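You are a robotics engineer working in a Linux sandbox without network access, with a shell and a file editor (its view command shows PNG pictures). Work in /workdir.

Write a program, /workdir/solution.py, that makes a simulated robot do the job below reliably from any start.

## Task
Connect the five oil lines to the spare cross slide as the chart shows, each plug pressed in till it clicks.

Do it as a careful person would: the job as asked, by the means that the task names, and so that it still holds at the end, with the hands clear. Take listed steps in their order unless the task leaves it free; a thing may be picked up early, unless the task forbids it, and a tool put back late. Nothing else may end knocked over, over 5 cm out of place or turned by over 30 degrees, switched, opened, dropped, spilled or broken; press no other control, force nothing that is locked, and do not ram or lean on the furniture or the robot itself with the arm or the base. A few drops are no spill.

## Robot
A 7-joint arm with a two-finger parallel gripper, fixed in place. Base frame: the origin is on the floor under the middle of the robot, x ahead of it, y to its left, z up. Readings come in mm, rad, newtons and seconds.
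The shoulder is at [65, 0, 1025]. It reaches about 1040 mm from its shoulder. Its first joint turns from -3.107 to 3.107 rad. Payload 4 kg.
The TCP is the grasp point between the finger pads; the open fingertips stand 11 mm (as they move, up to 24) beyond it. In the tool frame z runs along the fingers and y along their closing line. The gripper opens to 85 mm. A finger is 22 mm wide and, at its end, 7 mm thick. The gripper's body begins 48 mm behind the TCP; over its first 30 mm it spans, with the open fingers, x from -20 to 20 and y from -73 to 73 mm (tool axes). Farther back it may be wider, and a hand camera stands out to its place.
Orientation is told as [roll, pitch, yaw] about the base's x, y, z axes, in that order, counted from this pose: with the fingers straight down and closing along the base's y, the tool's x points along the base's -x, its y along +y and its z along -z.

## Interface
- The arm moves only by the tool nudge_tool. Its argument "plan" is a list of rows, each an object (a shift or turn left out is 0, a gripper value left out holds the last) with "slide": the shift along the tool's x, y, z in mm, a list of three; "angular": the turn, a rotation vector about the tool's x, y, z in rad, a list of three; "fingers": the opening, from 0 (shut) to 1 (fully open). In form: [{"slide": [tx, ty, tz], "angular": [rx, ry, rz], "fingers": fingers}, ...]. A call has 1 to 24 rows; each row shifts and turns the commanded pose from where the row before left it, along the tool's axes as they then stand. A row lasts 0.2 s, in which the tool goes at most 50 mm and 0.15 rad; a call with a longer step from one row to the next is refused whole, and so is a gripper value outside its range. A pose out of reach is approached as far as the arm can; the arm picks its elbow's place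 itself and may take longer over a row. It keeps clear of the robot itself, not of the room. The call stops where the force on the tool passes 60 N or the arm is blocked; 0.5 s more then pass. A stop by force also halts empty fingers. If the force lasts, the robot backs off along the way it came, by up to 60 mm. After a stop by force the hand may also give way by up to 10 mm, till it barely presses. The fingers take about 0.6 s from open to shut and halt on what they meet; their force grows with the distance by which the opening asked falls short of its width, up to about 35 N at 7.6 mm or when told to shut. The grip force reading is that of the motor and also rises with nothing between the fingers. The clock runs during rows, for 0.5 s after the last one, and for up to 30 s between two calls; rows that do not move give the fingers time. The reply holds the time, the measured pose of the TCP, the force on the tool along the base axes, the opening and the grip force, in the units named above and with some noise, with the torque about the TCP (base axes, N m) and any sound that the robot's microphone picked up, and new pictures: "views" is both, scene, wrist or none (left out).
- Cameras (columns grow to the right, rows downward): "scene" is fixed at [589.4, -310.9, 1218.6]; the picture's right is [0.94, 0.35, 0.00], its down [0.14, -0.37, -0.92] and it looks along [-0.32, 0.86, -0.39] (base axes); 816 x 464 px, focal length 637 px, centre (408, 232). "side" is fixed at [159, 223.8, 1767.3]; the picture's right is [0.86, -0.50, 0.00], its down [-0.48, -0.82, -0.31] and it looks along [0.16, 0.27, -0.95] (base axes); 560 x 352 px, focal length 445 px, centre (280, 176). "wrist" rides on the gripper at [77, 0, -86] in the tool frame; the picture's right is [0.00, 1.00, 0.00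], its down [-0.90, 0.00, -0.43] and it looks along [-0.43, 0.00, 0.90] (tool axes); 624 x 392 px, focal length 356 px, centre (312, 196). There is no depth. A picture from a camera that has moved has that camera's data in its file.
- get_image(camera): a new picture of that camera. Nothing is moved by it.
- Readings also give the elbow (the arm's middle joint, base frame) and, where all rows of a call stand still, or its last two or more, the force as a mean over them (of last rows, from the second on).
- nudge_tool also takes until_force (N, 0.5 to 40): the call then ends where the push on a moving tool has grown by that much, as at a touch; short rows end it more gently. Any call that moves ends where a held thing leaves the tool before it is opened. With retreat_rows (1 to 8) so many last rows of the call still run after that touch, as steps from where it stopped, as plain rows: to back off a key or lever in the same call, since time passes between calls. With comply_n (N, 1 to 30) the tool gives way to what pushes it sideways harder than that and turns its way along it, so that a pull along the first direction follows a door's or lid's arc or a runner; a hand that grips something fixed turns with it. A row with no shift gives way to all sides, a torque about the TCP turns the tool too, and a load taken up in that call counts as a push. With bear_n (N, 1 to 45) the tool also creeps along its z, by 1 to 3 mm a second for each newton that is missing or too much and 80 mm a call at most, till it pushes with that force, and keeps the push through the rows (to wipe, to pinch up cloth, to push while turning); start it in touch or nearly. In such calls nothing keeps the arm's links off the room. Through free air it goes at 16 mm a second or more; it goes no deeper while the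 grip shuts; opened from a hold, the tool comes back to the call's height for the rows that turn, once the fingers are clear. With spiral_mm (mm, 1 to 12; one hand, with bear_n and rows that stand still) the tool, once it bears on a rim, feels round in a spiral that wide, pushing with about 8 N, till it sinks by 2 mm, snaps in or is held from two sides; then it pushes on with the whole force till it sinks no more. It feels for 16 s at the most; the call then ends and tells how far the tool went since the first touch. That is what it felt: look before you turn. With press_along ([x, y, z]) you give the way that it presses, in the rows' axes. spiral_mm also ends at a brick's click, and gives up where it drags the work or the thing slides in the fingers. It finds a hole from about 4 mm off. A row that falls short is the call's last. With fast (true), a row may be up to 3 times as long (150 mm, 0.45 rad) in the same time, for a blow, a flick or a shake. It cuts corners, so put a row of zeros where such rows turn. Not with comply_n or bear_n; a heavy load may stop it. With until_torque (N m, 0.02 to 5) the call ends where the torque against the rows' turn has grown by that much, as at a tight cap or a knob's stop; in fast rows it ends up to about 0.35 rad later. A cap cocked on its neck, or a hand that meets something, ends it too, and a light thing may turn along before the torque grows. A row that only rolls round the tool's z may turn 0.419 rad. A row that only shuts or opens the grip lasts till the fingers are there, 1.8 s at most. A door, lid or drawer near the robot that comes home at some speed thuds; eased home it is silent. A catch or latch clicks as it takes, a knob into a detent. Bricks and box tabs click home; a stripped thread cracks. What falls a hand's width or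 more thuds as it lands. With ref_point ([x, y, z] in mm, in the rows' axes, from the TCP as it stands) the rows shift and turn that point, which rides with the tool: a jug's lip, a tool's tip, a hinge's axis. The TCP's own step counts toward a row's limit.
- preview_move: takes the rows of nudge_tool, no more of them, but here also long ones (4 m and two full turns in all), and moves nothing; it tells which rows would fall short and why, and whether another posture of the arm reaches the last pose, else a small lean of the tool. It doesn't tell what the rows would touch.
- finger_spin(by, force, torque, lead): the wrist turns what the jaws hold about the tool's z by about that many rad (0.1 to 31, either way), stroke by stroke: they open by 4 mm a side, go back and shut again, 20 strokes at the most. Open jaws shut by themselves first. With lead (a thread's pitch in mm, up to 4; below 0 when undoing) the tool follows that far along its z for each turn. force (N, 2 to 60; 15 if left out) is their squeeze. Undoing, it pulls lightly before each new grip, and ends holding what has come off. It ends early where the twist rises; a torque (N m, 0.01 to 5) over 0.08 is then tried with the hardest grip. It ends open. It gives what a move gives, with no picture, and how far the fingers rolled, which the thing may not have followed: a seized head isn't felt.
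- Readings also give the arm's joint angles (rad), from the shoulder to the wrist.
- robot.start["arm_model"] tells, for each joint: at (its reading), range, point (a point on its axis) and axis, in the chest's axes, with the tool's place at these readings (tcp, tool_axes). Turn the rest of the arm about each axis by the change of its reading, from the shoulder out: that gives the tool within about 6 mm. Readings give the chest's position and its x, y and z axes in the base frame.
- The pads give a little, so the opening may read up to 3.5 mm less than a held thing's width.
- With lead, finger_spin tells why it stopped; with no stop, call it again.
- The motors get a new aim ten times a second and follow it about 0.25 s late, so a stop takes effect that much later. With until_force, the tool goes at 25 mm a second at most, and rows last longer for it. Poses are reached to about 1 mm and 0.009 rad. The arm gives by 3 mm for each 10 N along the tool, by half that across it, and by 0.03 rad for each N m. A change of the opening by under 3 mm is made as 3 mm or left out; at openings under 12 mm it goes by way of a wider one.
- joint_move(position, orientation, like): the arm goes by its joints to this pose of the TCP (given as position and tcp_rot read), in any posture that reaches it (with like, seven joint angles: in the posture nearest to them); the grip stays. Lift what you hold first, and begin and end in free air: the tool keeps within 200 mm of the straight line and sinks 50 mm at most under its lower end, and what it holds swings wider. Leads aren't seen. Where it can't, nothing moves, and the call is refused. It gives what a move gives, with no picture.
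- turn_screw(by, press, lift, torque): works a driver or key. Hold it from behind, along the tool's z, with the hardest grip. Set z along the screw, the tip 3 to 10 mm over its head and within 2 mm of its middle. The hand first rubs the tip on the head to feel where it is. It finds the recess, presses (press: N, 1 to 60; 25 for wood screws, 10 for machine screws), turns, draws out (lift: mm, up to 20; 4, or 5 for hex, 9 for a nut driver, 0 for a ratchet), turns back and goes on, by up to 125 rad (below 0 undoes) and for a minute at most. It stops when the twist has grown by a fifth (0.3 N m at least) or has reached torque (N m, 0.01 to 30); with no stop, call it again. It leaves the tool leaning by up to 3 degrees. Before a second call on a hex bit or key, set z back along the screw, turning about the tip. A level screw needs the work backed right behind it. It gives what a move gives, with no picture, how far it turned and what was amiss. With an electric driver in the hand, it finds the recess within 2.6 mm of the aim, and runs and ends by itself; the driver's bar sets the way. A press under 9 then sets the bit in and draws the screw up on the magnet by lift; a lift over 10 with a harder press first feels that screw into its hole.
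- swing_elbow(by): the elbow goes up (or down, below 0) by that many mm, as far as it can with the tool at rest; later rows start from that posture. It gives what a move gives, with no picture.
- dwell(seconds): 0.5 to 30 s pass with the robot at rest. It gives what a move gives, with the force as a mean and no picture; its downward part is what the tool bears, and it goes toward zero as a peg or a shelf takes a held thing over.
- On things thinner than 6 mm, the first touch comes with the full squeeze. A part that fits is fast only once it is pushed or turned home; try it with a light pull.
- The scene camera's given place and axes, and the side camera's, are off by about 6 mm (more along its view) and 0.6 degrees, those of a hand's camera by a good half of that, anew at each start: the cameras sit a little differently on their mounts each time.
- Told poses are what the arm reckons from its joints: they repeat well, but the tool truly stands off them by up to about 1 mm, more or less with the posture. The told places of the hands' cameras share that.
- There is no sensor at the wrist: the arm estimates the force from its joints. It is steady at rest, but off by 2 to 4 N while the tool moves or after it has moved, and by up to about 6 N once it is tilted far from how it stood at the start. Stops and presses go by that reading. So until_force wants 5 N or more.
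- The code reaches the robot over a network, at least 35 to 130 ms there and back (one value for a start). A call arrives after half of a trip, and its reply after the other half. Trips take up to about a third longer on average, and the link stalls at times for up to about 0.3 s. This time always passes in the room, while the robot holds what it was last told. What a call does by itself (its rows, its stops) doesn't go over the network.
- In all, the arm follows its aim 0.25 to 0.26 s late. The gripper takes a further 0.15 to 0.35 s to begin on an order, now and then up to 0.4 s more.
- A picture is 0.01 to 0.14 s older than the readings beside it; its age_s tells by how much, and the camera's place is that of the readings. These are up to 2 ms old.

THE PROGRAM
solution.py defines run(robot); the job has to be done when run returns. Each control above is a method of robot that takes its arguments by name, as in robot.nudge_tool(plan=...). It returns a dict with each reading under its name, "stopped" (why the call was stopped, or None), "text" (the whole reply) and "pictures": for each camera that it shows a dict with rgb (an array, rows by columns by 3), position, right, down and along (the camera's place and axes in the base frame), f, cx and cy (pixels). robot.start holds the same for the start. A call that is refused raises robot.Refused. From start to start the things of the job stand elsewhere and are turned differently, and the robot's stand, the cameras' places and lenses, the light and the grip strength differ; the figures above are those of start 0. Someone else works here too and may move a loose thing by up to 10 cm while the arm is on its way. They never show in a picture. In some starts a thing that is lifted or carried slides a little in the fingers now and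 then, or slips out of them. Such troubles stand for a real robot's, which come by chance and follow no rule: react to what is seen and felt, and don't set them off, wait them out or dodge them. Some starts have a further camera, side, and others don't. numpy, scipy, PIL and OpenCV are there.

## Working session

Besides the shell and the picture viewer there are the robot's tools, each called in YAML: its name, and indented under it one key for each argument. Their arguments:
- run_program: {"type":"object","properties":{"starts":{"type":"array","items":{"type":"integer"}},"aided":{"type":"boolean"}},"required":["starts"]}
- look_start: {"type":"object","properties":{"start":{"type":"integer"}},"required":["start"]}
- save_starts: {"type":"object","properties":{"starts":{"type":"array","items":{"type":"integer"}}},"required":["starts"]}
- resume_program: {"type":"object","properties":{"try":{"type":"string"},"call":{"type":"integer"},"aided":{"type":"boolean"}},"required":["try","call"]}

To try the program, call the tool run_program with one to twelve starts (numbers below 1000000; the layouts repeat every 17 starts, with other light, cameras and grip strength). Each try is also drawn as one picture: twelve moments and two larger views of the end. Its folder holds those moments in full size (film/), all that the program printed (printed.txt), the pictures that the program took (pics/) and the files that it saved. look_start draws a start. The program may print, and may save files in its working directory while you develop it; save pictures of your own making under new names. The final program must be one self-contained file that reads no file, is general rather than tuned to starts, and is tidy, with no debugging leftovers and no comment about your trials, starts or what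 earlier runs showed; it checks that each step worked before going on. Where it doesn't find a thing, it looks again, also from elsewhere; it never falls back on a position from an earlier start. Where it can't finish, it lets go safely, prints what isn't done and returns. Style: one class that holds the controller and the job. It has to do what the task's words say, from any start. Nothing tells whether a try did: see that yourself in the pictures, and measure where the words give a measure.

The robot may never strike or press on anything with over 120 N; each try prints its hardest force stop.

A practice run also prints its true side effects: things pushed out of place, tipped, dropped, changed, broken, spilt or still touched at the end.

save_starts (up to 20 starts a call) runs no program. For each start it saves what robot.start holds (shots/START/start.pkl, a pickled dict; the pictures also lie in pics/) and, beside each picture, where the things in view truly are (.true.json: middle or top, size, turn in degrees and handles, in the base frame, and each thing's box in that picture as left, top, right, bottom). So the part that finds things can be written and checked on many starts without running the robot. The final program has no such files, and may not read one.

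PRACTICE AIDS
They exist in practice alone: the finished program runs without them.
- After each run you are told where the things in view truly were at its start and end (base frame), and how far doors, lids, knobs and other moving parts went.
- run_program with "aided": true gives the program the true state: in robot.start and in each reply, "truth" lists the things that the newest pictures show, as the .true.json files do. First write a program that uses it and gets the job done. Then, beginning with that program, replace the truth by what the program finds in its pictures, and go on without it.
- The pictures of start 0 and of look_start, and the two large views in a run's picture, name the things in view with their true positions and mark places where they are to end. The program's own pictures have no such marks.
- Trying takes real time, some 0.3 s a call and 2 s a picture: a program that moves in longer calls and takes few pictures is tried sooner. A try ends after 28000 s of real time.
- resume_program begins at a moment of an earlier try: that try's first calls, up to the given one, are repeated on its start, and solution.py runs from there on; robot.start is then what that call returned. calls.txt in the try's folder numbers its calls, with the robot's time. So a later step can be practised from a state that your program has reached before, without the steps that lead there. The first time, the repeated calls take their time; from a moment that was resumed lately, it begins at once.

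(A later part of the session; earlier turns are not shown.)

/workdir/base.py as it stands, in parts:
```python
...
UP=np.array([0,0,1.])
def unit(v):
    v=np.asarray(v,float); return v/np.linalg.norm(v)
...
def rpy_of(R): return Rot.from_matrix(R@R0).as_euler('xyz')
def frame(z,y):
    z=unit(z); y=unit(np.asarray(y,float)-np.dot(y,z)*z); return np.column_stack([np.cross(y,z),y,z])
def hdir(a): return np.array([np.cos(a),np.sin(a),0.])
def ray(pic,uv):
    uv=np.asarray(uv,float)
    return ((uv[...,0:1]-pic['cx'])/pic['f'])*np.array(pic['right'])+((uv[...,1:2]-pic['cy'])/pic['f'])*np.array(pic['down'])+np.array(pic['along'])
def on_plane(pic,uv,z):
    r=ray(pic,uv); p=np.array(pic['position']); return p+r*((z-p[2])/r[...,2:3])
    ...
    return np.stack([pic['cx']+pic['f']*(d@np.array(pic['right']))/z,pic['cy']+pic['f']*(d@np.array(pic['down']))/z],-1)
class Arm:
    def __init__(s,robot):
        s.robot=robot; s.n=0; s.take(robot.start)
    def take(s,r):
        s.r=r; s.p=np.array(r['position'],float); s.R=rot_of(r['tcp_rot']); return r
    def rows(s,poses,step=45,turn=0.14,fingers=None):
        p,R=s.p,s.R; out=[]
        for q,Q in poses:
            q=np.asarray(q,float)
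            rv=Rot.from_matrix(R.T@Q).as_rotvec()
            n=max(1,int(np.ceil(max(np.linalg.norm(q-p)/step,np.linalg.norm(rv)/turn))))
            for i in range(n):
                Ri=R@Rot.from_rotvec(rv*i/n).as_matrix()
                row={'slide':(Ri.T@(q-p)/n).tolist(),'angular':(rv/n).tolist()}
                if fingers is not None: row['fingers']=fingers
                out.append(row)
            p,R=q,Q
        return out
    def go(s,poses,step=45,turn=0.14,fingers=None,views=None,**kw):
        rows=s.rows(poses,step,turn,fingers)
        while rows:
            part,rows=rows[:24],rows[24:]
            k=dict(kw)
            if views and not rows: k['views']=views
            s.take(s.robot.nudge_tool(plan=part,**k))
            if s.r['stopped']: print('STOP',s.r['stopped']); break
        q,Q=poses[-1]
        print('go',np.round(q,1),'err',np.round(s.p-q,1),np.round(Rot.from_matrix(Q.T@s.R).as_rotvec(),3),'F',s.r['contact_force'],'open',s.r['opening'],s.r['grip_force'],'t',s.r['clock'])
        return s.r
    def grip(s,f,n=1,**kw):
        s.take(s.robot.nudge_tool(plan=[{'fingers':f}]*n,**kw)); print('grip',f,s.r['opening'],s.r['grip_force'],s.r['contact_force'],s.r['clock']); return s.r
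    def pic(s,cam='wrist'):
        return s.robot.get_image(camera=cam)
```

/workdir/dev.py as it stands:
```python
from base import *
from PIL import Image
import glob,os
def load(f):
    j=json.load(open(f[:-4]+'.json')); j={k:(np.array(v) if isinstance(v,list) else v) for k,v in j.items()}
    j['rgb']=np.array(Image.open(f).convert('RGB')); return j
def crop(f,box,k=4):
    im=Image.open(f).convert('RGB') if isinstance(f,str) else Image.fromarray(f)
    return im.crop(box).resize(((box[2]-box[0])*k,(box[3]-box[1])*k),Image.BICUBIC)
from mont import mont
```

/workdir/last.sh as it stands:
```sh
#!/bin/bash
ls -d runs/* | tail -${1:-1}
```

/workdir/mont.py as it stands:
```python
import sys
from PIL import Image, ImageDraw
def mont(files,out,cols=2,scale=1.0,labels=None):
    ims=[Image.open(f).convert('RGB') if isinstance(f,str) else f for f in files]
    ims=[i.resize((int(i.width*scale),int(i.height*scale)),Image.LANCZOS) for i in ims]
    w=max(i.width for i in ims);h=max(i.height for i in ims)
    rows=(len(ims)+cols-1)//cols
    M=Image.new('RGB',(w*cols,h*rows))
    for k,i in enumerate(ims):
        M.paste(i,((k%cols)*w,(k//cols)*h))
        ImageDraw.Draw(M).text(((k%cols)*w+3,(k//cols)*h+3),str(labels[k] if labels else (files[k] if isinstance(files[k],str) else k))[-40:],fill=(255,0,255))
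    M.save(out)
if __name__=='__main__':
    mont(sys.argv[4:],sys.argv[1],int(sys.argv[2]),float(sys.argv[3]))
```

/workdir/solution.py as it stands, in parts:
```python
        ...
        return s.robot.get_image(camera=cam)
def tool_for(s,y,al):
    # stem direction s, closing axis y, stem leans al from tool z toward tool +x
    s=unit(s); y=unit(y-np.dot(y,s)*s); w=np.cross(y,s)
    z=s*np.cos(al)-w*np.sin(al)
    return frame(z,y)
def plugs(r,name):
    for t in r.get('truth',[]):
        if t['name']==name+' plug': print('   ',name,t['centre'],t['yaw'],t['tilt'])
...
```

run_program:
  starts: [0]
  aided: true

```text
start 0: the program ran to its end; ended at 39 s after 15 calls; force stops 0; side effects: none; picture: runs/003_start0/film.png
truly, at the start (base frame, mm): red oil line middle [562.0, 384.0, 743.0]; red plug middle [600.0, 473.0, 748.0], turned -35.0 degrees; red plug middle [633.0, 450.0, 748.0], turned -35.0 degrees; blue oil line middle [251.0, 707.0, 743.0]; blue plug middle [325.0, 769.0, 748.0], turned -62.0 degrees; blue plug middle [344.0, 734.0, 748.0], turned -62.0 degrees; yellow oil line middle [421.0, 263.0, 743.0]; yellow plug middle [495.0, 325.0, 748.0], turned -62.0 degrees; yellow plug middle [513.0, 290.0, 748.0], turned -62.0 degrees; green oil line middle [44.0, 646.0, 743.0]; green plug middle [61.0, 742.0, 748.0], turned -22.0 degrees; green plug middle [98.0, 727.0, 748.0], turned -22.0 degrees; white oil line middle [149.0, 749.0, 743.0]; white plug middle [204.0, 832.0, 748.0], turned -57.0 degrees; white plug middle [226.0, 798.0, 748.0], turned -57.0 degrees
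truly, at the end (base frame, mm): red oil line middle [562.0, 384.0, 743.0]; red plug middle [600.0, 473.0, 748.0], turned -35.0 degrees; red plug middle [633.0, 450.0, 748.0], turned -35.0 degrees; blue oil line middle [251.0, 707.0, 743.0]; blue plug middle [325.0, 769.0, 748.0], turned -62.0 degrees; blue plug middle [344.0, 734.0, 748.0], turned -62.0 degrees; yellow oil line middle [421.0, 263.0, 743.0]; yellow plug middle [495.0, 325.0, 748.0], turned -62.0 degrees; yellow plug middle [513.0, 290.0, 748.0], turned -62.0 degrees; green oil line middle [44.0, 646.0, 743.0]; green plug middle [61.0, 742.0, 748.0], turned -22.0 degrees; green plug middle [98.0, 727.0, 748.0], turned -22.0 degrees; white oil line middle [149.0, 749.0, 743.0]; white plug middle [204.0, 832.0, 748.0], turned -57.0 degrees; white plug middle [226.0, 798.0, 748.0], turned -57.0 degrees; oil line chart middle [590.0, 713.0, 873.0], turned -44.0 degrees
[[ 0.62 -0.47  0.62]
 [ 0.33  0.88  0.33]
 [-0.71 -0.    0.71]]
g [-6.40380592  0.         19.70380592]
go [502.5 284.4 879.5] err [-108.8   27.9   28.1] [0.1   0.416 0.043] F [-1.0, 1.3, -2.3] open 34.0 0.1 t 3.6
go [502.5 284.4 759.5] err [-108.8   28.   148.5] [0.103 0.416 0.042] F [-0.9, 1.2, -2.2] open 34.0 0.1 t 4.4
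go [502.5 284.4 734.5] err [-107.8   28.4  172.6] [0.104 0.414 0.042] F [-0.1, 1.5, -2.0] open 34.0 0.0 t 5.2
go [502.5 284.4 729.5] err [-107.9   28.4  177.6] [0.104 0.414 0.042] F [-0.1, 1.6, -2.1] open 34.0 0.0 t 18.8
grip 0 0.0 28.5 [-0.1, 1.5, -2.0] 20.2
go [502.5 284.4 789.5] err [-107.9   28.4  117.6] [0.104 0.414 0.042] F [-0.1, 1.6, -2.1] open 0.0 28.3 t 21.0
    yellow [495.0, 325.0, 748.0] -62.0 90
    yellow [513.0, 290.0, 748.0] -62.0 90
go [502.5 284.4 889.5] err [-81.4  20.8  13.9] [ 0.034 -0.877  0.082] F [0.2, 1.7, -1.9] open 0.0 28.3 t 22.3
    yellow [495.0, 325.0, 748.0] -62.0 90
    yellow [513.0, 290.0, 748.0] -62.0 90
go [349.6 449.8 912.4] err [  69.6 -139.3  -10.1] [ 0.319 -0.856  0.179] F [0.1, 0.5, -2.6] open 0.0 27.9 t 23.4
    yellow [495.0, 325.0, 748.0] -62.0 90
    yellow [513.0, 290.0, 748.0] -62.0 90
go [349.6 449.8 832.4] err [  68.1 -135.1   67.2] [ 0.317 -0.831  0.176] F [0.3, 1.0, -1.8] open 0.0 28.2 t 24.2
    yellow [495.0, 325.0, 748.0] -62.0 90
    yellow [513.0, 290.0, 748.0] -62.0 90
go [349.6 449.8 832.4] err [  67.  -129.2   65. ] [ 0.306 -0.813  0.177] F [1.0, 1.8, -2.5] open 0.0 27.6 t 25.0
STOP stopped in row 10: the force on the tool changed by as much as was asked; the commanded pose now lies on the row's line, as far along as the tool got
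go [349.6 449.8 797.4] err [  9.4 -10.1   7.5] [ 0.022 -0.051  0.012] F [2.4, 0.0, -0.6] open 0.0 27.6 t 38.6
    yellow [495.0, 325.0, 748.0] -62.0 90
    yellow [513.0, 290.0, 748.0] -62.0 90
clock: 38.6
position: [359.0, 439.7, 804.9]
tcp_rot: [-0.01, -0.836, 0.771]
contact_force: [2.4, 0.0, -0.6]
wrist_torque: [0.14, 0.23, 0.3]
opening: 0.0
grip_force: 27.6
joint angles: [0.785, 0.846, -0.471, 2.299, 2.529, 0.951, 0.436]
elbow: [285.9, 216.9, 1306.0]
joints allow a turn about the tool's z of: [4.712, -3.491]
chest position: [0.1, 0.1, 1024.9]
chest axes: [[1.0, 0.0001, 0.0], [-0.0001, 1.0, 0.0], [0.0, 0.0, 1.0]]
stopped in row 10: the force on the tool changed by as much as was asked; the commanded pose now lies on the row's line, as far along as the tool got
end
```

```bash
cd /workdir; d=$(./last.sh); cut -c1-200 $d/printed.txt; ls $d/pics/*png | tr '\n' ' '
```

```text
[[ 0.62 -0.47  0.62]
 [ 0.33  0.88  0.33]
 [-0.71 -0.    0.71]]
g [-6.40380592  0.         19.70380592]
go [502.5 284.4 879.5] err [-108.8   27.9   28.1] [0.1   0.416 0.043] F [-1.0, 1.3, -2.3] open 34.0 0.1 t 3.6
go [502.5 284.4 759.5] err [-108.8   28.   148.5] [0.103 0.416 0.042] F [-0.9, 1.2, -2.2] open 34.0 0.1 t 4.4
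go [502.5 284.4 734.5] err [-107.8   28.4  172.6] [0.104 0.414 0.042] F [-0.1, 1.5, -2.0] open 34.0 0.0 t 5.2
go [502.5 284.4 729.5] err [-107.9   28.4  177.6] [0.104 0.414 0.042] F [-0.1, 1.6, -2.1] open 34.0 0.0 t 18.8
grip 0 0.0 28.5 [-0.1, 1.5, -2.0] 20.2
go [502.5 284.4 789.5] err [-107.9   28.4  117.6] [0.104 0.414 0.042] F [-0.1, 1.6, -2.1] open 0.0 28.3 t 21.0
    yellow [495.0, 325.0, 748.0] -62.0 90
    yellow [513.0, 290.0, 748.0] -62.0 90
go [502.5 284.4 889.5] err [-81.4  20.8  13.9] [ 0.034 -0.877  0.082] F [0.2, 1.7, -1.9] open 0.0 28.3 t 22.3
    yellow [495.0, 325.0, 748.0] -62.0 90
    yellow [513.0, 290.0, 748.0] -62.0 90
go [349.6 449.8 912.4] err [  69.6 -139.3  -10.1] [ 0.319 -0.856  0.179] F [0.1, 0.5, -2.6] open 0.0 27.9 t 23.4
    yellow [495.0, 325.0, 748.0] -62.0 90
    yellow [513.0, 290.0, 748.0] -62.0 90
go [349.6 449.8 832.4] err [  68.1 -135.1   67.2] [ 0.317 -0.831  0.176] F [0.3, 1.0, -1.8] open 0.0 28.2 t 24.2
    yellow [495.0, 325.0, 748.0] -62.0 90
    yellow [513.0, 290.0, 748.0] -62.0 90
go [349.6 449.8 832.4] err [  67.  -129.2   65. ] [ 0.306 -0.813  0.177] F [1.0, 1.8, -2.5] open 0.0 27.6 t 25.0
STOP stopped in row 10: the force on the tool changed by as much as was asked; the commanded pose now lies on the row's line, as far along as the tool got
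go [349.6 449.8 797.4] err [  9.4 -10.1   7.5] [ 0.022 -0.051  0.012] F [2.4, 0.0, -0.6] open 0.0 27.6 t 38.6
    yellow [495.0, 325.0, 748.0] -62.0 90
    yellow [513.0, 290.0, 748.0] -62.0 90
clock: 38.6
position: [359.0, 439.7, 804.9]
tcp_rot: [-0.01, -0.836, 0.771]
contact_force: [2.4, 0.0, -0.6]
wrist_torque: [0.14, 0.23, 0.3]
opening: 0.0
grip_force: 27.6
joint angles: [0.785, 0.846, -0.471, 2.299, 2.529, 0.951, 0.436]
elbow: [285.9, 216.9, 1306.0]
joints allow a turn about the tool's z of: [4.712, -3.491]
chest position: [0.1, 0.1, 1024.9]
chest axes: [[1.0, 0.0001, 0.0], [-0.0001, 1.0, 0.0], [0.0, 0.0, 1.0]]
stopped in row 10: the force on the tool changed by as much as was asked; the commanded pose now lies on the row's line, as far along as the tool got
end
runs/003_start0/pics/000_scene.png runs/003_start0/pics/000_side.png runs/003_start0/pics/000_wrist.png runs/003_start0/pics/002_wrist.png runs/003_start0/pics/009_wrist.png runs/003_start0/pics/010_wrist.png runs/003_start0/pics/011_scene.png runs/003_start0/pics/011_wrist.png runs/003_start0/pics/012_scene.png runs/003_start0/pics/012_wrist.png runs/003_start0/pics/013_scene.png runs/003_start0/pics/013_wrist.png runs/003_start0/pics/014_scene.png runs/003_start0/pics/014_wrist.png runs/003_start0/pics/020_scene.png runs/003_start0/pics/020_wrist.png 
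```

```bash
cd /workdir; python3 - <<'E'
s=open('base.py').read()
s=s.replace("""s.r['grip_force'],'t',s.r['clock'])
        return s.r""","""s.r['grip_force'],'t',s.r['clock'],'q',np.round(s.r['joint angles'],1))
        if np.linalg.norm(s.p-q)>12 and not s.r['stopped']: raise RuntimeError(s.r['text'][-500:])
        return s.r""")
s+='''
def tool_for(s,y,al):
    s=unit(s); y=unit(y-np.dot(y,s)*s); w=np.cross(y,s)
    return frame(s*np.cos(al)-w*np.sin(al),y)
def plugs(r,name):
    print('   ',name,[(t['centre'],t['yaw'],t['tilt']) for t in r.get('truth',[]) if t['name']==name+' plug'])
'''
open('base.py','w').write(s)
E
cat > e2.py <<'E'
def run(robot):
    A=Arm(robot)
    O=np.array([362.6,462.9,789]); u=unit([0.7088,-0.7054,0]); v=np.cross(UP,u)
    al=np.radians(45)
    s=hdir(np.radians(28)); y=np.cross(s,UP); P=np.array([513,290,748.])-2.5*s
    R=tool_for(s,y,al)
    g=np.array([-11,0,24.3])+6.5*np.array([np.cos(al),0,-np.sin(al)])
    T=P-R@g
    A.take(robot.joint_move(position=(T+[0,0,150]).tolist(),orientation=rpy_of(R).tolist(),like=[0.5,0.5,0,2.2,0,-0.3,0]))
    A.go([(T+[0,0,150],R)],fingers=0.4)
    A.go([(T+[0,0,30],R)],views='wrist')
    A.go([(T+[0,0,5],R)],step=15)
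    A.go([(T,R)],step=3,until_force=8,views='wrist')
    A.grip(0,views='wrist')
    A.go([(T+[0,0,60],R)],step=20,views='both'); plugs(A.r,'yellow')
    R2=tool_for(-UP,-v,al)
    A.go([(T+[0,0,160],R2)],step=20,views='both'); plugs(A.r,'yellow')
    T=O+14*UP-R2@g
    A.go([(T+[0,0,100],R2)],step=20,views='both'); plugs(A.r,'yellow')
    A.go([(T+[0,0,20],R2)],step=20,views='both'); plugs(A.r,'yellow')
    A.go([(T+[0,0,20],R2)],step=20)
    r=A.go([(T+[0,0,-15],R2)],step=3,until_force=10,views='both'); plugs(A.r,'yellow'); print(r['text'])
    print('.'*1500)
E
cat base.py e2.py > solution.py
```

```text
(no output)
```

run_program:
  starts: [0]
  aided: true

```text
start 0: the program ran to its end; ended at 24 s after 12 calls; force stops 0; side effects: ol yellow line e is still touched; picture: runs/004_start0/film.png
truly, at the start (base frame, mm): red oil line middle [562.0, 384.0, 743.0]; red plug middle [600.0, 473.0, 748.0], turned -35.0 degrees; red plug middle [633.0, 450.0, 748.0], turned -35.0 degrees; blue oil line middle [251.0, 707.0, 743.0]; blue plug middle [325.0, 769.0, 748.0], turned -62.0 degrees; blue plug middle [344.0, 734.0, 748.0], turned -62.0 degrees; yellow oil line middle [421.0, 263.0, 743.0]; yellow plug middle [495.0, 325.0, 748.0], turned -62.0 degrees; yellow plug middle [513.0, 290.0, 748.0], turned -62.0 degrees; green oil line middle [44.0, 646.0, 743.0]; green plug middle [61.0, 742.0, 748.0], turned -22.0 degrees; green plug middle [98.0, 727.0, 748.0], turned -22.0 degrees; white oil line middle [149.0, 749.0, 743.0]; white plug middle [204.0, 832.0, 748.0], turned -57.0 degrees; white plug middle [226.0, 798.0, 748.0], turned -57.0 degrees
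truly, at the end (base frame, mm): red oil line middle [562.0, 384.0, 743.0]; red plug middle [600.0, 473.0, 748.0], turned -35.0 degrees; red plug middle [633.0, 450.0, 748.0], turned -35.0 degrees; blue oil line middle [251.0, 707.0, 743.0]; blue plug middle [325.0, 769.0, 748.0], turned -62.0 degrees; blue plug middle [344.0, 734.0, 748.0], turned -62.0 degrees; yellow oil line middle [339.0, 522.0, 814.0]; yellow plug middle [409.0, 472.0, 759.0], turned -50.0 degrees; yellow plug middle [363.0, 463.0, 813.0], turned -104.0 degrees; green oil line middle [44.0, 646.0, 743.0]; green plug middle [61.0, 742.0, 748.0], turned -22.0 degrees; green plug middle [98.0, 727.0, 748.0], turned -22.0 degrees; white oil line middle [149.0, 749.0, 743.0]; white plug middle [204.0, 832.0, 748.0], turned -57.0 degrees; white plug middle [226.0, 798.0, 748.0], turned -57.0 degrees; oil line chart middle [590.0, 713.0, 873.0], turned -44.0 degrees
 0.5  0.9 -0.   1.4 -0.8  1.2 -0.8]
STOP stopped in row 6: the force on the tool changed by as much as was asked; the commanded pose now lies on the row's line, as far along as the tool got
go [375.7 449.9 797.4] err [ 0.6 -0.5 26.9] [-0.001 -0.001 -0.001] F [-1.0, -0.7, -0.2] open 18.5 34.6 t 23.5 q [ 0.5  0.9 -0.   1.4 -0.8  1.1 -0.8]
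    yellow [([409.0, 472.0, 759.0], -50.0, 81), ([363.0, 463.0, 813.0], -104.0, 1)]
clock: 23.5
position: [376.3, 449.4, 824.3]
tcp_rot: [0.0, -0.786, 2.36]
contact_force: [-1.0, -0.7, -0.2]
wrist_torque: [0.19, -0.36, 0.04]
opening: 18.5
grip_force: 34.6
joint angles: [0.546, 0.944, -0.019, 1.442, -0.838, 1.147, -0.826]
elbow: [353.9, 173.1, 1272.0]
joints allow a turn about the tool's z of: [2.443, -5.236]
chest position: [0.1, 0.1, 1024.9]
chest axes: [[1.0, 0.0, 0.0], [0.0, 1.0, 0.0], [0.0, 0.0, 1.0]]
stopped in row 6: the force on the tool changed by as much as was asked; the commanded pose now lies on the row's line, as far along as the tool got
............................................................................................................................................................................................................................................................................................................................................................................................................................................................................................................................................................................................................................................................................................................................................................................................................................................................................................................................................................................................................................................................................................................................................................................................................................................................................................................................................................................................................................................................................................................................................................
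```

```bash
cd /workdir; d=$(./last.sh); cut -c1-200 $d/printed.txt | head -16; python3 - <<E
from dev import *
w=sorted(glob.glob('$d/pics/*wrist.png'))[1:]; s=sorted(glob.glob('$d/pics/*scene.png'))[1:]
mont([w[1],w[2],w[3],w[5],w[6],w[7]],'tmp/m1.png',3,0.9)
mont([crop(f,(300,130,716,464),1) for f in s],'tmp/m2.png',3,1.3)
E
```

```text
go [502.5 284.4 916.5] err [-0.2  0.1  0.3] [-0.001 -0.    -0.001] F [0.9, 0.5, -1.8] open 34.4 0.1 t 7.0 q [ 0.7  0.4  0.1  2.3 -0.2 -0.3  0.1]
go [502.5 284.4 796.5] err [ 0.2  0.3 -0.2] [0.002 0.007 0.005] F [0.6, -0.4, -2.3] open 34.4 0.1 t 8.2 q [ 0.7  0.8  0.   2.3 -0.1 -0.7 -0. ]
go [502.5 284.4 771.5] err [-0.4 -0.2 -0.2] [-0.001 -0.003 -0.001] F [0.7, 0.3, -1.7] open 34.4 0.1 t 9.2 q [ 0.7  0.8  0.   2.3 -0.1 -0.8 -0. ]
go [502.5 284.4 766.5] err [0.8 0.4 0.4] [-0.001 -0.003 -0.001] F [0.1, 0.5, -1.6] open 34.4 0.0 t 10.2 q [ 0.7  0.9  0.   2.3 -0.1 -0.8 -0. ]
grip 0 18.5 34.2 [0.0, 0.5, -1.5] 11.6
go [502.5 284.4 826.5] err [-0.2  0.2 -0.1] [-0.001  0.002 -0.001] F [1.9, -0.2, -2.6] open 18.5 35.0 t 12.8 q [ 0.7  0.7  0.   2.3 -0.1 -0.6 -0. ]
    yellow [([493.0, 328.0, 749.0], -62.0, 90), ([512.0, 290.0, 808.0], -62.0, 90)]
go [502.5 284.4 926.5] err [ 0.  -0.8 -0.2] [ 0.003 -0.002 -0.001] F [-0.3, -0.1, -1.2] open 18.5 34.9 t 16.6 q [ 0.2  0.9  0.1  1.1 -0.7  1.6 -0.8]
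    yellow [([499.0, 351.0, 763.0], -10.0, 24), ([489.0, 297.0, 915.0], -104.0, 1)]
go [375.7 449.9 912.4] err [-0.2  0.2 -0.1] [-0.001  0.    -0.001] F [-0.4, -0.2, -0.4] open 18.5 35.0 t 19.4 q [ 0.5  0.8 -0.   1.4 -0.8  1.3 -1. ]
    yellow [([474.0, 379.0, 763.0], -45.0, 59), ([362.0, 463.0, 901.0], -104.0, 1)]
go [375.7 449.9 832.4] err [0.2 0.2 0.4] [ 0.002 -0.002 -0.   ] F [-1.5, -0.3, 0.1] open 18.5 35.2 t 20.8 q [ 0.5  0.9 -0.   1.4 -0.8  1.2 -0.8]
    yellow [([402.0, 479.0, 761.0], -54.0, 71), ([362.0, 463.0, 821.0], -104.0, 1)]
go [375.7 449.9 832.4] err [-0.2  0.  -1. ] [-0.    -0.002 -0.   ] F [-1.3, -0.5, 1.1] open 18.5 35.0 t 21.6 q [ 0.5  0.9 -0.   1.4 -0.8  1.2 -0.8]
STOP stopped in row 6: the force on the tool changed by as much as was asked; the commanded pose now lies on the row's line, as far along as the tool got
go [375.7 449.9 797.4] err [ 0.6 -0.5 26.9] [-0.001 -0.001 -0.001] F [-1.0, -0.7, -0.2] open 18.5 34.6 t 23.5 q [ 0.5  0.9 -0.   1.4 -0.8  1.1 -0.8]
```

View /workdir/tmp/m1.png

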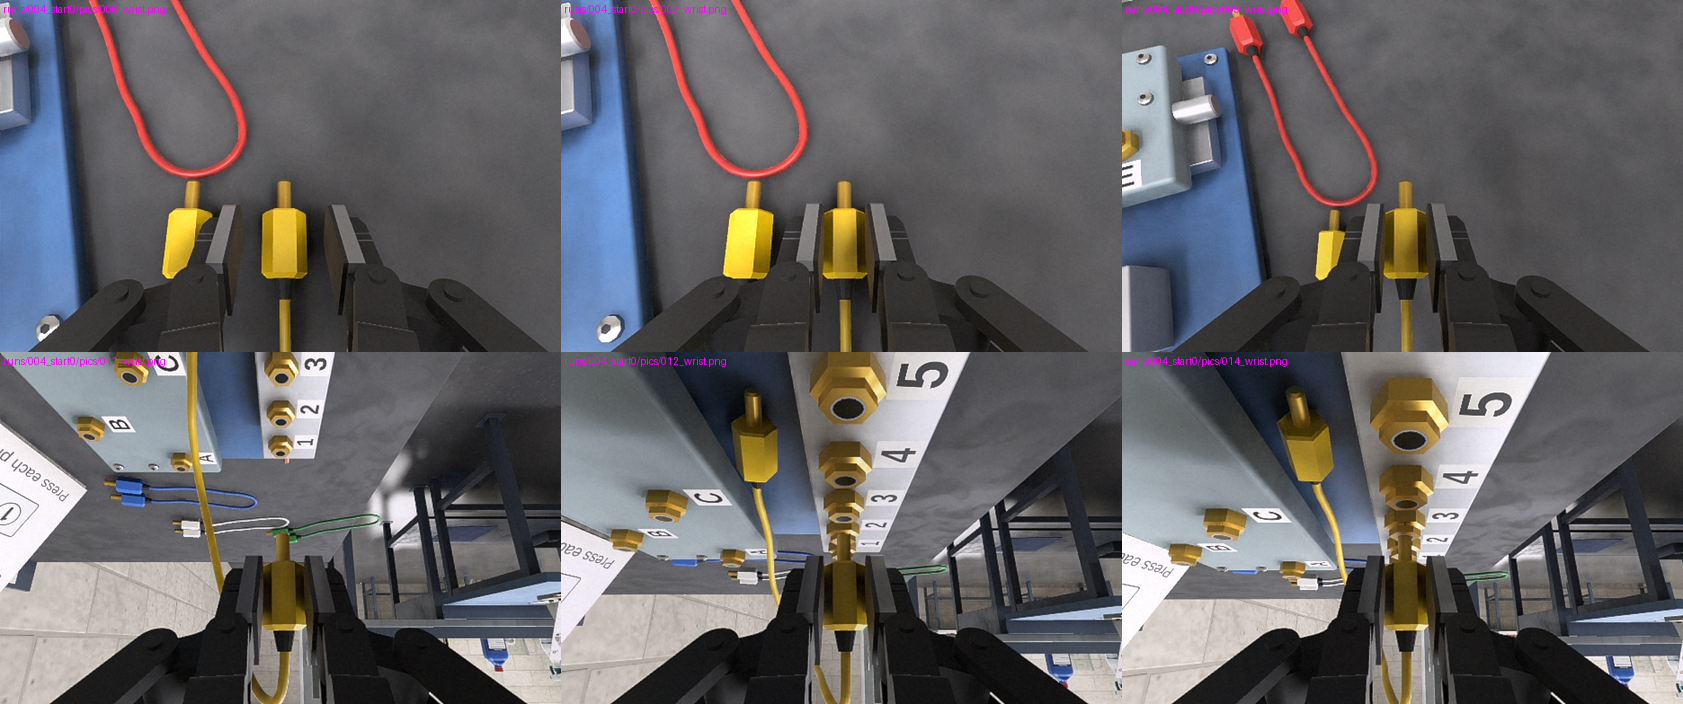

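View /workdir/tmp/m2.png

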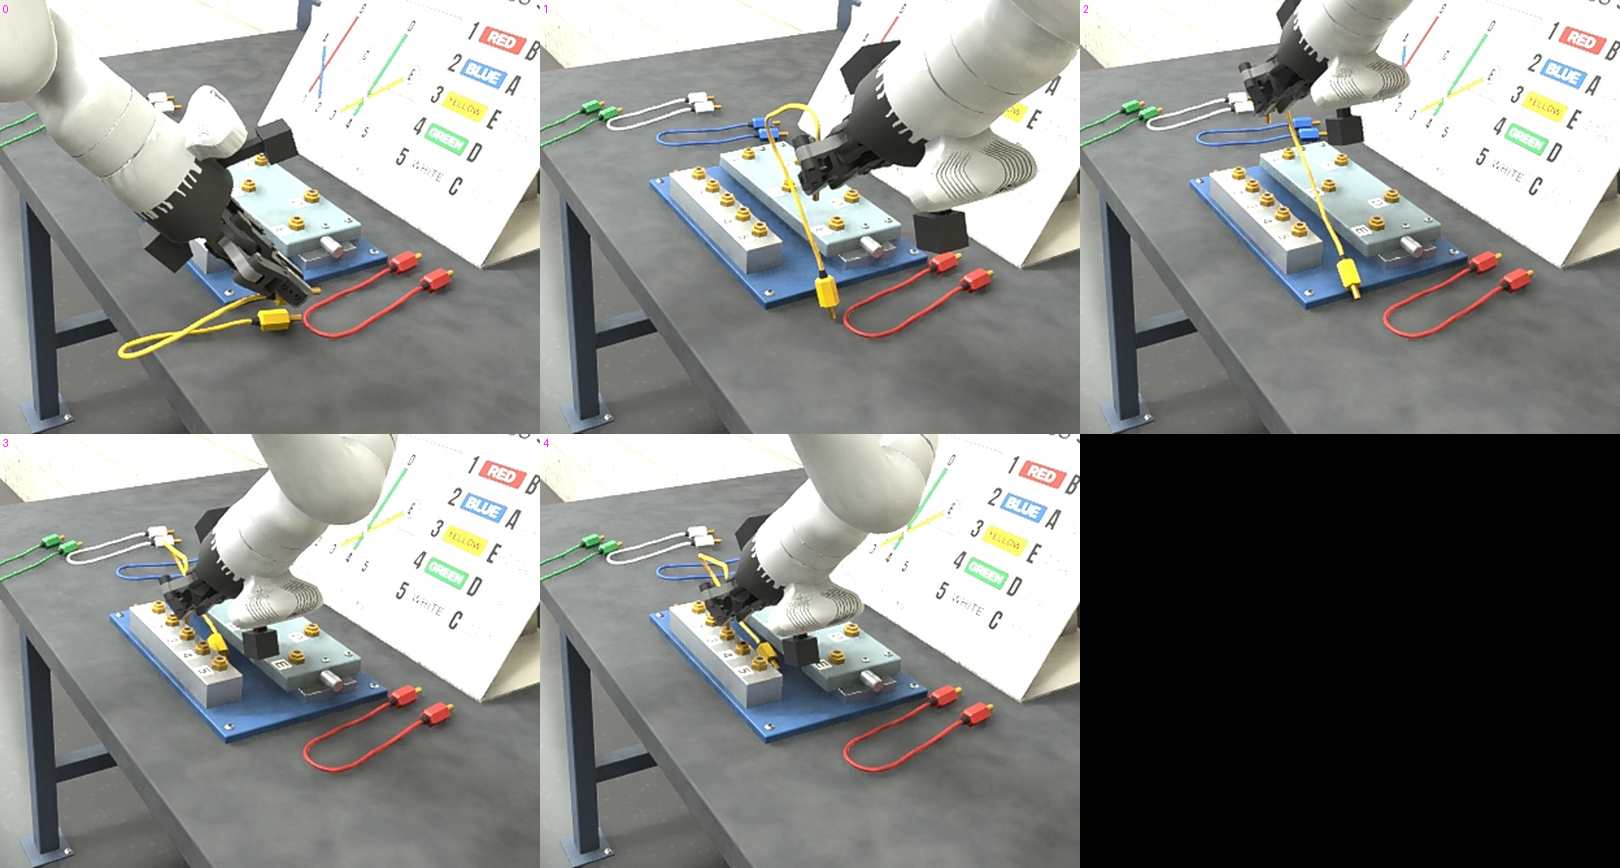

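```bash
cd /workdir; cat > e3.py <<'E'
def run(robot):
    A=Arm(robot)
    R=A.R.copy(); p=A.p.copy()
    for k in range(8):
        A.take(robot.nudge_tool(plan=[{'slide':(R.T@[0,0,-1.5]).tolist()}]*2+[{}]*2))
        print(A.p-p,A.r['contact_force'],A.r['wrist_torque'],A.r['opening'],[l for l in A.r['text'].split('\n') if 'sound' in l or 'click' in l or 'stop' in l])
        if A.r['contact_force'][2]>40: break
    plugs(A.pic('wrist'),'yellow')
    A.grip(0.38,views='both'); plugs(A.r,'yellow')
    A.go([(A.p-30*R[:,2],R)],views='both');plugs(A.r,'yellow')
    A.go([(A.p-100*R[:,2],R)],views='both');plugs(A.r,'yellow')
    A.pic('side')
    print([t for t in A.r['truth'] if t['name']=='yellow oil line'])
E
cat base.py e3.py > solution.py
```

```text
(no output)
```

resume_program:
  try: "runs/004_start0"
  call: 12
  aided: true

```text
start 0: the program ran to its end; ended at 39 s after 13 calls; force stops 0; side effects: none; picture: runs/005_start0/film.png
truly, at the start (base frame, mm): red oil line middle [562.0, 384.0, 743.0]; red plug middle [600.0, 473.0, 748.0], turned -35.0 degrees; red plug middle [633.0, 450.0, 748.0], turned -35.0 degrees; blue oil line middle [251.0, 707.0, 743.0]; blue plug middle [325.0, 769.0, 748.0], turned -62.0 degrees; blue plug middle [344.0, 734.0, 748.0], turned -62.0 degrees; yellow oil line middle [421.0, 263.0, 743.0]; yellow plug middle [495.0, 325.0, 748.0], turned -62.0 degrees; yellow plug middle [513.0, 290.0, 748.0], turned -62.0 degrees; green oil line middle [44.0, 646.0, 743.0]; green plug middle [61.0, 742.0, 748.0], turned -22.0 degrees; green plug middle [98.0, 727.0, 748.0], turned -22.0 degrees; white oil line middle [149.0, 749.0, 743.0]; white plug middle [204.0, 832.0, 748.0], turned -57.0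 degrees; white plug middle [226.0, 798.0, 748.0], turned -57.0 degrees
truly, at the end (base frame, mm): red oil line middle [562.0, 384.0, 743.0]; red plug middle [600.0, 473.0, 748.0], turned -35.0 degrees; red plug middle [633.0, 450.0, 748.0], turned -35.0 degrees; blue oil line middle [251.0, 707.0, 743.0]; blue plug middle [325.0, 769.0, 748.0], turned -62.0 degrees; blue plug middle [344.0, 734.0, 748.0], turned -62.0 degrees; yellow oil line middle [345.0, 518.0, 799.0]; yellow plug middle [421.0, 462.0, 758.0], turned -27.0 degrees; yellow plug middle [363.0, 463.0, 801.0], turned -104.0 degrees; green oil line middle [44.0, 646.0, 743.0]; green plug middle [61.0, 742.0, 748.0], turned -22.0 degrees; green plug middle [98.0, 727.0, 748.0], turned -22.0 degrees; white oil line middle [149.0, 749.0, 743.0]; white plug middle [204.0, 832.0, 748.0], turned -57.0 degrees; white plug middle [226.0, 798.0, 748.0], turned -57.0 degrees; oil line chart middle [590.0, 713.0, 873.0], turned -44.0 degrees
[ 0.2 -0.2 -0.3] [-0.2, -0.9, 5.2] [0.04, -0.28, 0.1] 18.5 []
[ 0.3 -0.3 -0.3] [0.2, -3.0, 10.5] [0.06, -0.23, 0.13] 18.5 []
[ 0.3 -0.4 -0.5] [-0.4, -4.5, 15.6] [0.12, -0.16, 0.18] 18.5 []
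[ 0.2 -0.5 -6.8] [-0.3, -2.7, 9.1] [0.12, -0.36, 0.09] 18.5 []
[ 0.3 -0.5 -7.2] [-0.6, -4.1, 13.9] [0.16, -0.28, 0.11] 18.5 []
[ 0.4 -0.5 -8.2] [-0.7, -5.5, 18.4] [0.22, -0.17, 0.14] 18.5 []
[ 0.4 -0.3 -8.9] [-1.1, -6.5, 22.8] [0.25, -0.17, 0.13] 18.5 []
[  0.6   0.  -13.1] [-1.8, -5.8, 21.7] [0.15, -0.21, 0.15] 18.5 []
    yellow [([421.0, 462.0, 758.0], -27.0, 90), ([363.0, 463.0, 801.0], -104.0, 1)]
grip 0.38 31.9 0.1 [-0.6, 0.6, 0.8] 36.5
    yellow [([421.0, 462.0, 758.0], -27.0, 90), ([363.0, 463.0, 801.0], -104.0, 0)]
go [391.9 434.3 832.2] err [ -1.    0.3 -11.7] [-0.005  0.021  0.003] F [-1.2, 0.3, -0.4] open 31.9 0.1 t 37.3 q [ 0.5  1.  -0.   1.4 -0.8  1.2 -0.8]
    yellow [([421.0, 462.0, 758.0], -27.0, 90), ([363.0, 463.0, 801.0], -104.0, 0)]
go [441.1 384.8 891.2] err [-0.7  0.1  0.3] [0.006 0.002 0.004] F [0.3, 0.8, 0.1] open 31.9 0.1 t 38.5 q [ 0.4  0.9  0.   1.3 -0.7  1.4 -0.9]
    yellow [([421.0, 462.0, 758.0], -27.0, 90), ([363.0, 463.0, 801.0], -104.0, 0)]
[{'name': 'yellow oil line', 'centre': [345.0, 518.0, 799.0], 'corners': [[406.0, 479.0, 758.0], [317.0, 563.0, 786.0], [305.0, 557.0, 807.0], [363.0, 463.0, 828.0]], 'top_z': 847.0}]
```

```bash
cd /workdir; d=$(./last.sh); ls $d/pics/*png | tr '\n' ' '; python3 - <<E
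from dev import *
w=sorted(glob.glob('$d/pics/*wrist.png')); s=sorted(glob.glob('$d/pics/*scene.png')); d=sorted(glob.glob('$d/pics/*side.png'))
mont([w[-4],w[-1],crop(s[-1],(330,190,642,386),2),crop(d[-1],(230,90,386,188),4)],'tmp/m1.png',2,1)
E
cat > e3.py <<'E'
def run(robot):
    A=Arm(robot)
    R=A.R.copy(); p=A.p.copy(); base=set(A.r)
    for k in range(14):
        A.take(robot.nudge_tool(plan=[{'slide':(R.T@[0,0,-1.5]).tolist()}]*2+[{}]*2))
        print((A.p-p).round(1),A.r['contact_force'],A.r['opening'],{k:v for k,v in A.r.items() if k not in base and k!='truth'})
        if A.r['contact_force'][2]>48: break
    plugs(A.pic('wrist'),'yellow')
E
cat base.py e3.py > solution.py
```

```text
runs/005_start0/pics/016_scene.png runs/005_start0/pics/016_wrist.png runs/005_start0/pics/027_wrist.png runs/005_start0/pics/028_scene.png runs/005_start0/pics/028_wrist.png runs/005_start0/pics/029_scene.png runs/005_start0/pics/029_wrist.png runs/005_start0/pics/030_scene.png runs/005_start0/pics/030_wrist.png runs/005_start0/pics/031_side.png 
```

View /workdir/tmp/m1.png

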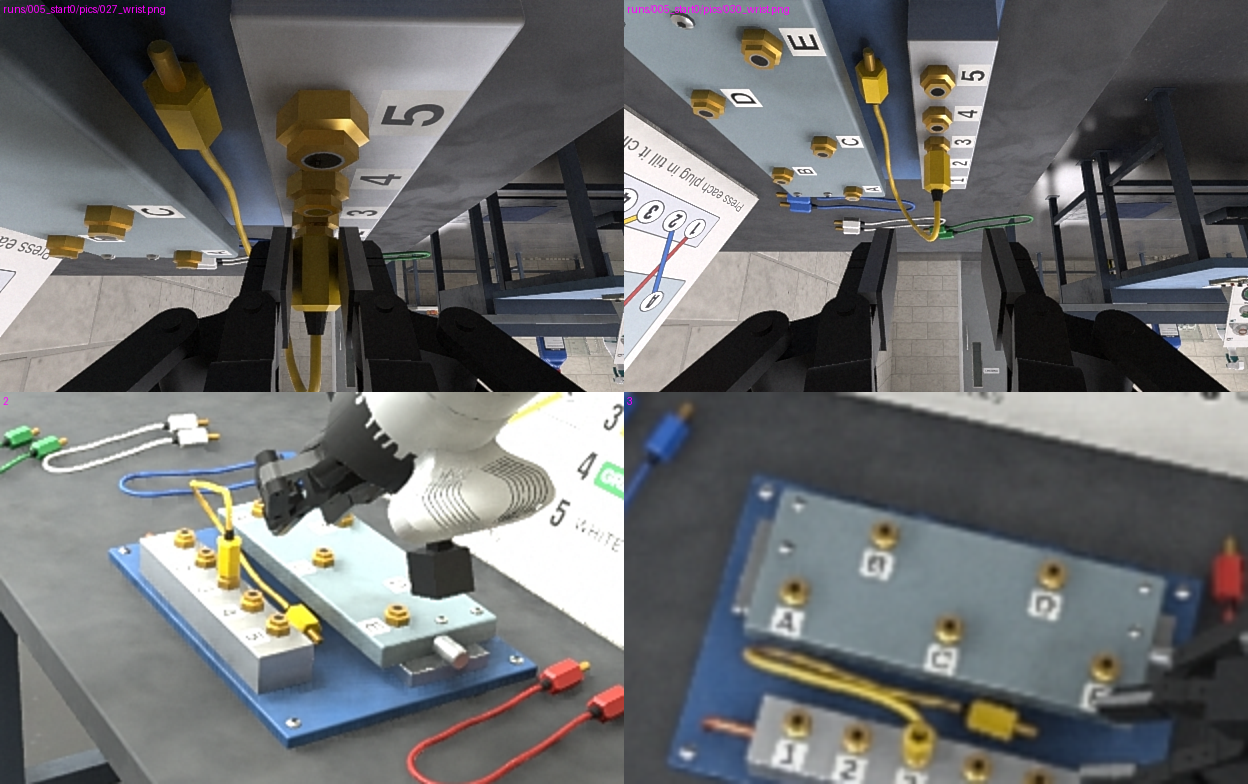

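resume_program:
  try: "runs/004_start0"
  call: 12
  aided: true

```text
start 0: the program ran to its end; ended at 43 s after 15 calls; force stops 0; side effects: ol yellow line e is still touched; picture: runs/006_start0/film.png
truly, at the start (base frame, mm): red oil line middle [562.0, 384.0, 743.0]; red plug middle [600.0, 473.0, 748.0], turned -35.0 degrees; red plug middle [633.0, 450.0, 748.0], turned -35.0 degrees; blue oil line middle [251.0, 707.0, 743.0]; blue plug middle [325.0, 769.0, 748.0], turned -62.0 degrees; blue plug middle [344.0, 734.0, 748.0], turned -62.0 degrees; yellow oil line middle [421.0, 263.0, 743.0]; yellow plug middle [495.0, 325.0, 748.0], turned -62.0 degrees; yellow plug middle [513.0, 290.0, 748.0], turned -62.0 degrees; green oil line middle [44.0, 646.0, 743.0]; green plug middle [61.0, 742.0, 748.0], turned -22.0 degrees; green plug middle [98.0, 727.0, 748.0], turned -22.0 degrees; white oil line middle [149.0, 749.0, 743.0]; white plug middle [204.0, 832.0, 748.0], turned -57.0 degrees; white plug middle [226.0, 798.0, 748.0], turned -57.0 degrees
truly, at the end (base frame, mm): red oil line middle [562.0, 384.0, 743.0]; red plug middle [600.0, 473.0, 748.0], turned -35.0 degrees; red plug middle [633.0, 450.0, 748.0], turned -35.0 degrees; blue oil line middle [251.0, 707.0, 743.0]; blue plug middle [325.0, 769.0, 748.0], turned -62.0 degrees; blue plug middle [344.0, 734.0, 748.0], turned -62.0 degrees; yellow oil line middle [346.0, 518.0, 798.0]; yellow plug middle [422.0, 461.0, 758.0], turned -27.0 degrees; yellow plug middle [363.0, 463.0, 800.0], turned -104.0 degrees; green oil line middle [44.0, 646.0, 743.0]; green plug middle [61.0, 742.0, 748.0], turned -22.0 degrees; green plug middle [98.0, 727.0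, 748.0], turned -22.0 degrees; white oil line middle [149.0, 749.0, 743.0]; white plug middle [204.0, 832.0, 748.0], turned -57.0 degrees; white plug middle [226.0, 798.0, 748.0], turned -57.0 degrees; oil line chart middle [590.0, 713.0, 873.0], turned -44.0 degrees
[ 0.2 -0.2 -0.3] [-0.2, -0.9, 5.2] 18.5 {'mean force': [-0.14, -0.98, 5.24]}
[ 0.3 -0.3 -0.3] [0.3, -3.0, 10.6] 18.5 {'mean force': [0.23, -2.95, 10.35]}
[ 0.3 -0.4 -0.5] [-0.4, -4.5, 15.6] 18.5 {'mean force': [-0.39, -4.49, 15.49]}
[ 0.2 -0.5 -6.7] [-0.3, -2.7, 10.3] 18.5 {'mean force': [-0.32, -2.69, 10.26]}
[ 0.3 -0.6 -7.2] [-0.7, -3.6, 13.9] 18.5 {'mean force': [-0.64, -3.6, 13.79]}
[ 0.4 -0.5 -8.1] [-0.9, -5.3, 18.2] 18.5 {'mean force': [-0.91, -5.33, 18.2]}
[ 0.5 -0.3 -8.9] [-1.3, -6.3, 22.9] 18.5 {'mean force': [-1.34, -6.28, 22.65]}
[  0.6  -0.1 -13.1] [-1.7, -5.8, 21.7] 18.5 {'mean force': [-1.78, -5.9, 21.7], 'heard': 'snap'}
[  0.7  -0.1 -13.2] [-2.3, -7.0, 26.4] 18.5 {'mean force': [-2.31, -7.06, 26.46]}
[  0.8  -0.2 -13.4] [-3.2, -8.5, 31.6] 18.5 {'mean force': [-3.15, -8.51, 31.49]}
[  0.4   0.1 -15.9] [-2.6, -9.1, 32.2] 18.5 {'mean force': [-2.61, -9.0, 32.37]}
[  0.1   0.3 -19.6] [-1.9, -7.5, 30.7] 18.5 {'mean force': [-2.13, -7.6, 30.66]}
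[  0.1   0.3 -19.6] [-2.2, -8.9, 35.4] 18.5 {'mean force': [-2.32, -8.87, 35.36]}
[  0.1   0.3 -19.7] [-2.9, -10.1, 40.6] 18.5 {'mean force': [-2.91, -10.14, 40.48]}
    yellow [([422.0, 461.0, 758.0], -27.0, 90), ([363.0, 463.0, 800.0], -104.0, 0)]
```

```bash
cd /workdir
cat > t2.py <<'E'
from dev import *
PORTS={'1':(-72,0),'2':(-36,0),'3':(0,0),'4':(36,0),'5':(72,0),'A':(-95,80),'B':(-52,130),'C':(0,80),'D':(52,130),'E':(95,80)}
PAT=np.array(list(PORTS.values()),float)
def balanced(rgb):
    im=rgb.astype(np.float32); s=im[::4,::4].reshape(-1,3); mx=s.max(1); mn=s.min(1)
    k=(mx>35)&(mx<235)&(mx-mn<0.3*mx)
    g=np.median(s[k]/s[k].mean(1,keepdims=True),0)
    return im/g
def find_plate(pic):
    hsv=cv2.cvtColor(cv2.GaussianBlur(balanced(pic['rgb']),(0,0),0.8)/255,cv2.COLOR_RGB2HSV)
    m=((hsv[...,0]>25)&(hsv[...,0]<55)&(hsv[...,1]>0.35)&(hsv[...,2]>0.15)).astype(np.uint8)
    n,lab,st,c=cv2.connectedComponentsWithStats(m)
    c=c[1:]+.5; st=st[1:]; r=ray(pic,c); P=on_plane(pic,c,785); d=(P-pic['position'])@pic['along']
    size=np.maximum(st[:,2],st[:,3])*d/pic['f']; area=st[:,4]*(d/pic['f'])**2
    k=(d>50)&(np.hypot(P[:,0],P[:,1])<1200)&(size>7)&(size<36)&(area>40)
    P=P[k,:2]; Z=P[:,0]+1j*P[:,1]; M=PAT[:,0]+1j*PAT[:,1]; best=(0,None,None)
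    for i in range(len(Z)):
      for j in range(len(Z)):
        if i==j: continue
        for a in range(10):
          for b in range(a):
            s=(Z[j]-Z[i])/(M[b]-M[a])
            if abs(abs(s)-1)>0.12 or abs(M[b]-M[a])<70: continue
            Q=Z[i]+s*(M-M[a]); e=np.abs(Q[:,None]-Z[None]).min(1); sc=np.clip(1-(e/12)**2,0,1).sum()
            if sc>best[0]: best=(sc,Z[i]-s*M[a],s)
    return best
if __name__=='__main__':
  out={}
  for s in range(17):
    d=pickle.load(open(f'shots/{s}/start.pkl','rb')); L=[]
    for c,p in d['pictures'].items():
        sc,o,k=find_plate(p)
        if sc>4.5: L.append((sc,c,o,k))
    L.sort(key=lambda t:-t[0]); 
    sc,c,o,k=L[0]; out[s]=(o.real,o.imag,np.angle(k))
    print(s,f'r={abs(o-60):.0f} az={np.degrees(np.angle(o-60)):.0f} vaz={np.degrees(np.angle(k))+90:.0f}',[f'{c} {sc:.1f} {o.real:.0f},{o.imag:.0f}' for sc,c,o,k in L])
  pickle.dump(out,open('plates.pkl','wb'))
E
python3 t2.py
```

```text
0 r=554 az=57 vaz=45 ['side 10.0 362,464', 'scene 9.9 351,476']
1 r=443 az=42 vaz=45 ['scene 10.0 388,298', 'wrist 5.0 399,287', 'side 5.0 390,290']
2 r=548 az=37 vaz=44 ['side 9.9 500,326', 'scene 9.7 497,320']
3 r=503 az=50 vaz=44 ['scene 9.9 381,387', 'side 9.9 367,379', 'wrist 6.0 366,394']
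4 r=500 az=35 vaz=45 ['scene 9.9 471,285', 'side 4.9 474,280']
5 r=402 az=53 vaz=45 ['side 10.0 302,321', 'scene 9.9 300,287', 'wrist 4.8 288,327']
6 r=544 az=47 vaz=45 ['scene 10.0 433,397', 'side 8.8 436,394', 'wrist 8.0 429,395']
7 r=451 az=54 vaz=45 ['side 10.0 324,365', 'wrist 10.0 334,355', 'scene 10.0 335,376']
8 r=454 az=51 vaz=45 ['side 10.0 345,353', 'scene 9.9 327,358', 'wrist 9.9 322,353']
9 r=437 az=46 vaz=45 ['wrist 10.0 361,317', 'scene 9.9 368,316', 'side 9.0 372,326']
10 r=535 az=42 vaz=45 ['wrist 10.0 459,356', 'scene 9.9 460,351', 'side 7.0 474,351']
11 r=487 az=40 vaz=46 ['wrist 10.0 433,314', 'side 10.0 434,317', 'scene 9.9 432,332']
12 r=545 az=52 vaz=45 ['side 10.0 397,429', 'scene 9.9 409,428', 'wrist 8.0 395,420']
13 r=461 az=60 vaz=46 ['scene 10.0 293,398', 'side 10.0 296,396', 'wrist 10.0 294,389']
14 r=534 az=50 vaz=45 ['scene 10.0 403,410', 'side 10.0 401,434']
15 r=442 az=47 vaz=45 ['wrist 10.0 363,322', 'side 10.0 371,318', 'scene 6.0 352,320']
16 r=450 az=41 vaz=45 ['side 10.0 401,293', 'scene 10.0 391,268', 'wrist 7.0 399,280']
```

```bash
cd /workdir
python3 - <<'E'
s=open('base.py').read()
s=s.replace("s.robot=robot; s.n=0; s.take(robot.start)","s.robot=robot; s.n=0; s.take(robot.start); s.sync()\n    def sync(s): s.cp=s.p.copy(); s.cR=s.R.copy()\n    def jm(s,p,R,like=None):\n        k={'like':list(like)} if like is not None else {}\n        s.take(s.robot.joint_move(position=list(map(float,p)),orientation=rpy_of(R).tolist(),**k)); s.cp=np.array(p,float); s.cR=R.copy()")
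s=s.replace("p,R=s.p,s.R; out=[]","p,R=s.cp,s.cR; out=[]")
s=s.replace("        q,Q=poses[-1]\n        print(","        q,Q=poses[-1]\n        s.cp=np.array(q,float); s.cR=Q.copy()\n        if s.r['stopped']: s.sync()\n        if not QUIET: print(")
s=s.replace("class Arm:","QUIET=False\nclass Arm:")
s=s.replace("if s.r['stopped']: print('STOP',s.r['stopped']); break","if s.r.get('heard'): print('HEARD',s.r['heard'])\n            if s.r['stopped']: print('STOP',s.r['stopped'][:60]); break")
open('base.py','w').write(s)
E
cat > e3.py <<'E'
QUIET=True
def run(robot):
    A=Arm(robot)
    u=unit([0.7088,-0.7054,0]); v=np.cross(UP,u)
    R=A.R.copy(); p=A.p.copy()
    for du,dv in [(0,0),(-.7,0),(.7,0),(0,.7),(0,-.7),(-1.5,0),(1.5,0),(0,1.5),(0,-1.5),(-2.5,0),(2.5,0),(0,2.5),(0,-2.5),(0,3.5),(0,-3.5)]:
        q=p+du*u+dv*v
        A.go([(q-4*UP,R)],step=5); out=[]
        e=A.p-p; out.append(f'{e@u:.1f},{e@v:.1f}')
        for d in (9,12,15,18):
            A.go([(q-d*UP,R)],step=1.5); e=A.p-p; F=np.array(A.r['contact_force'])
            out.append(f'| {e@u:.1f},{e@v:.1f},{e[2]:.1f} F{F[2]:.0f}')
            if e[2]<-11: break
        print(du,dv,*out)
        A.go([(q,R)],step=4)
    plugs(A.pic(),'yellow')
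E
cat base.py e3.py > solution.py
```

```text
(no output)
```

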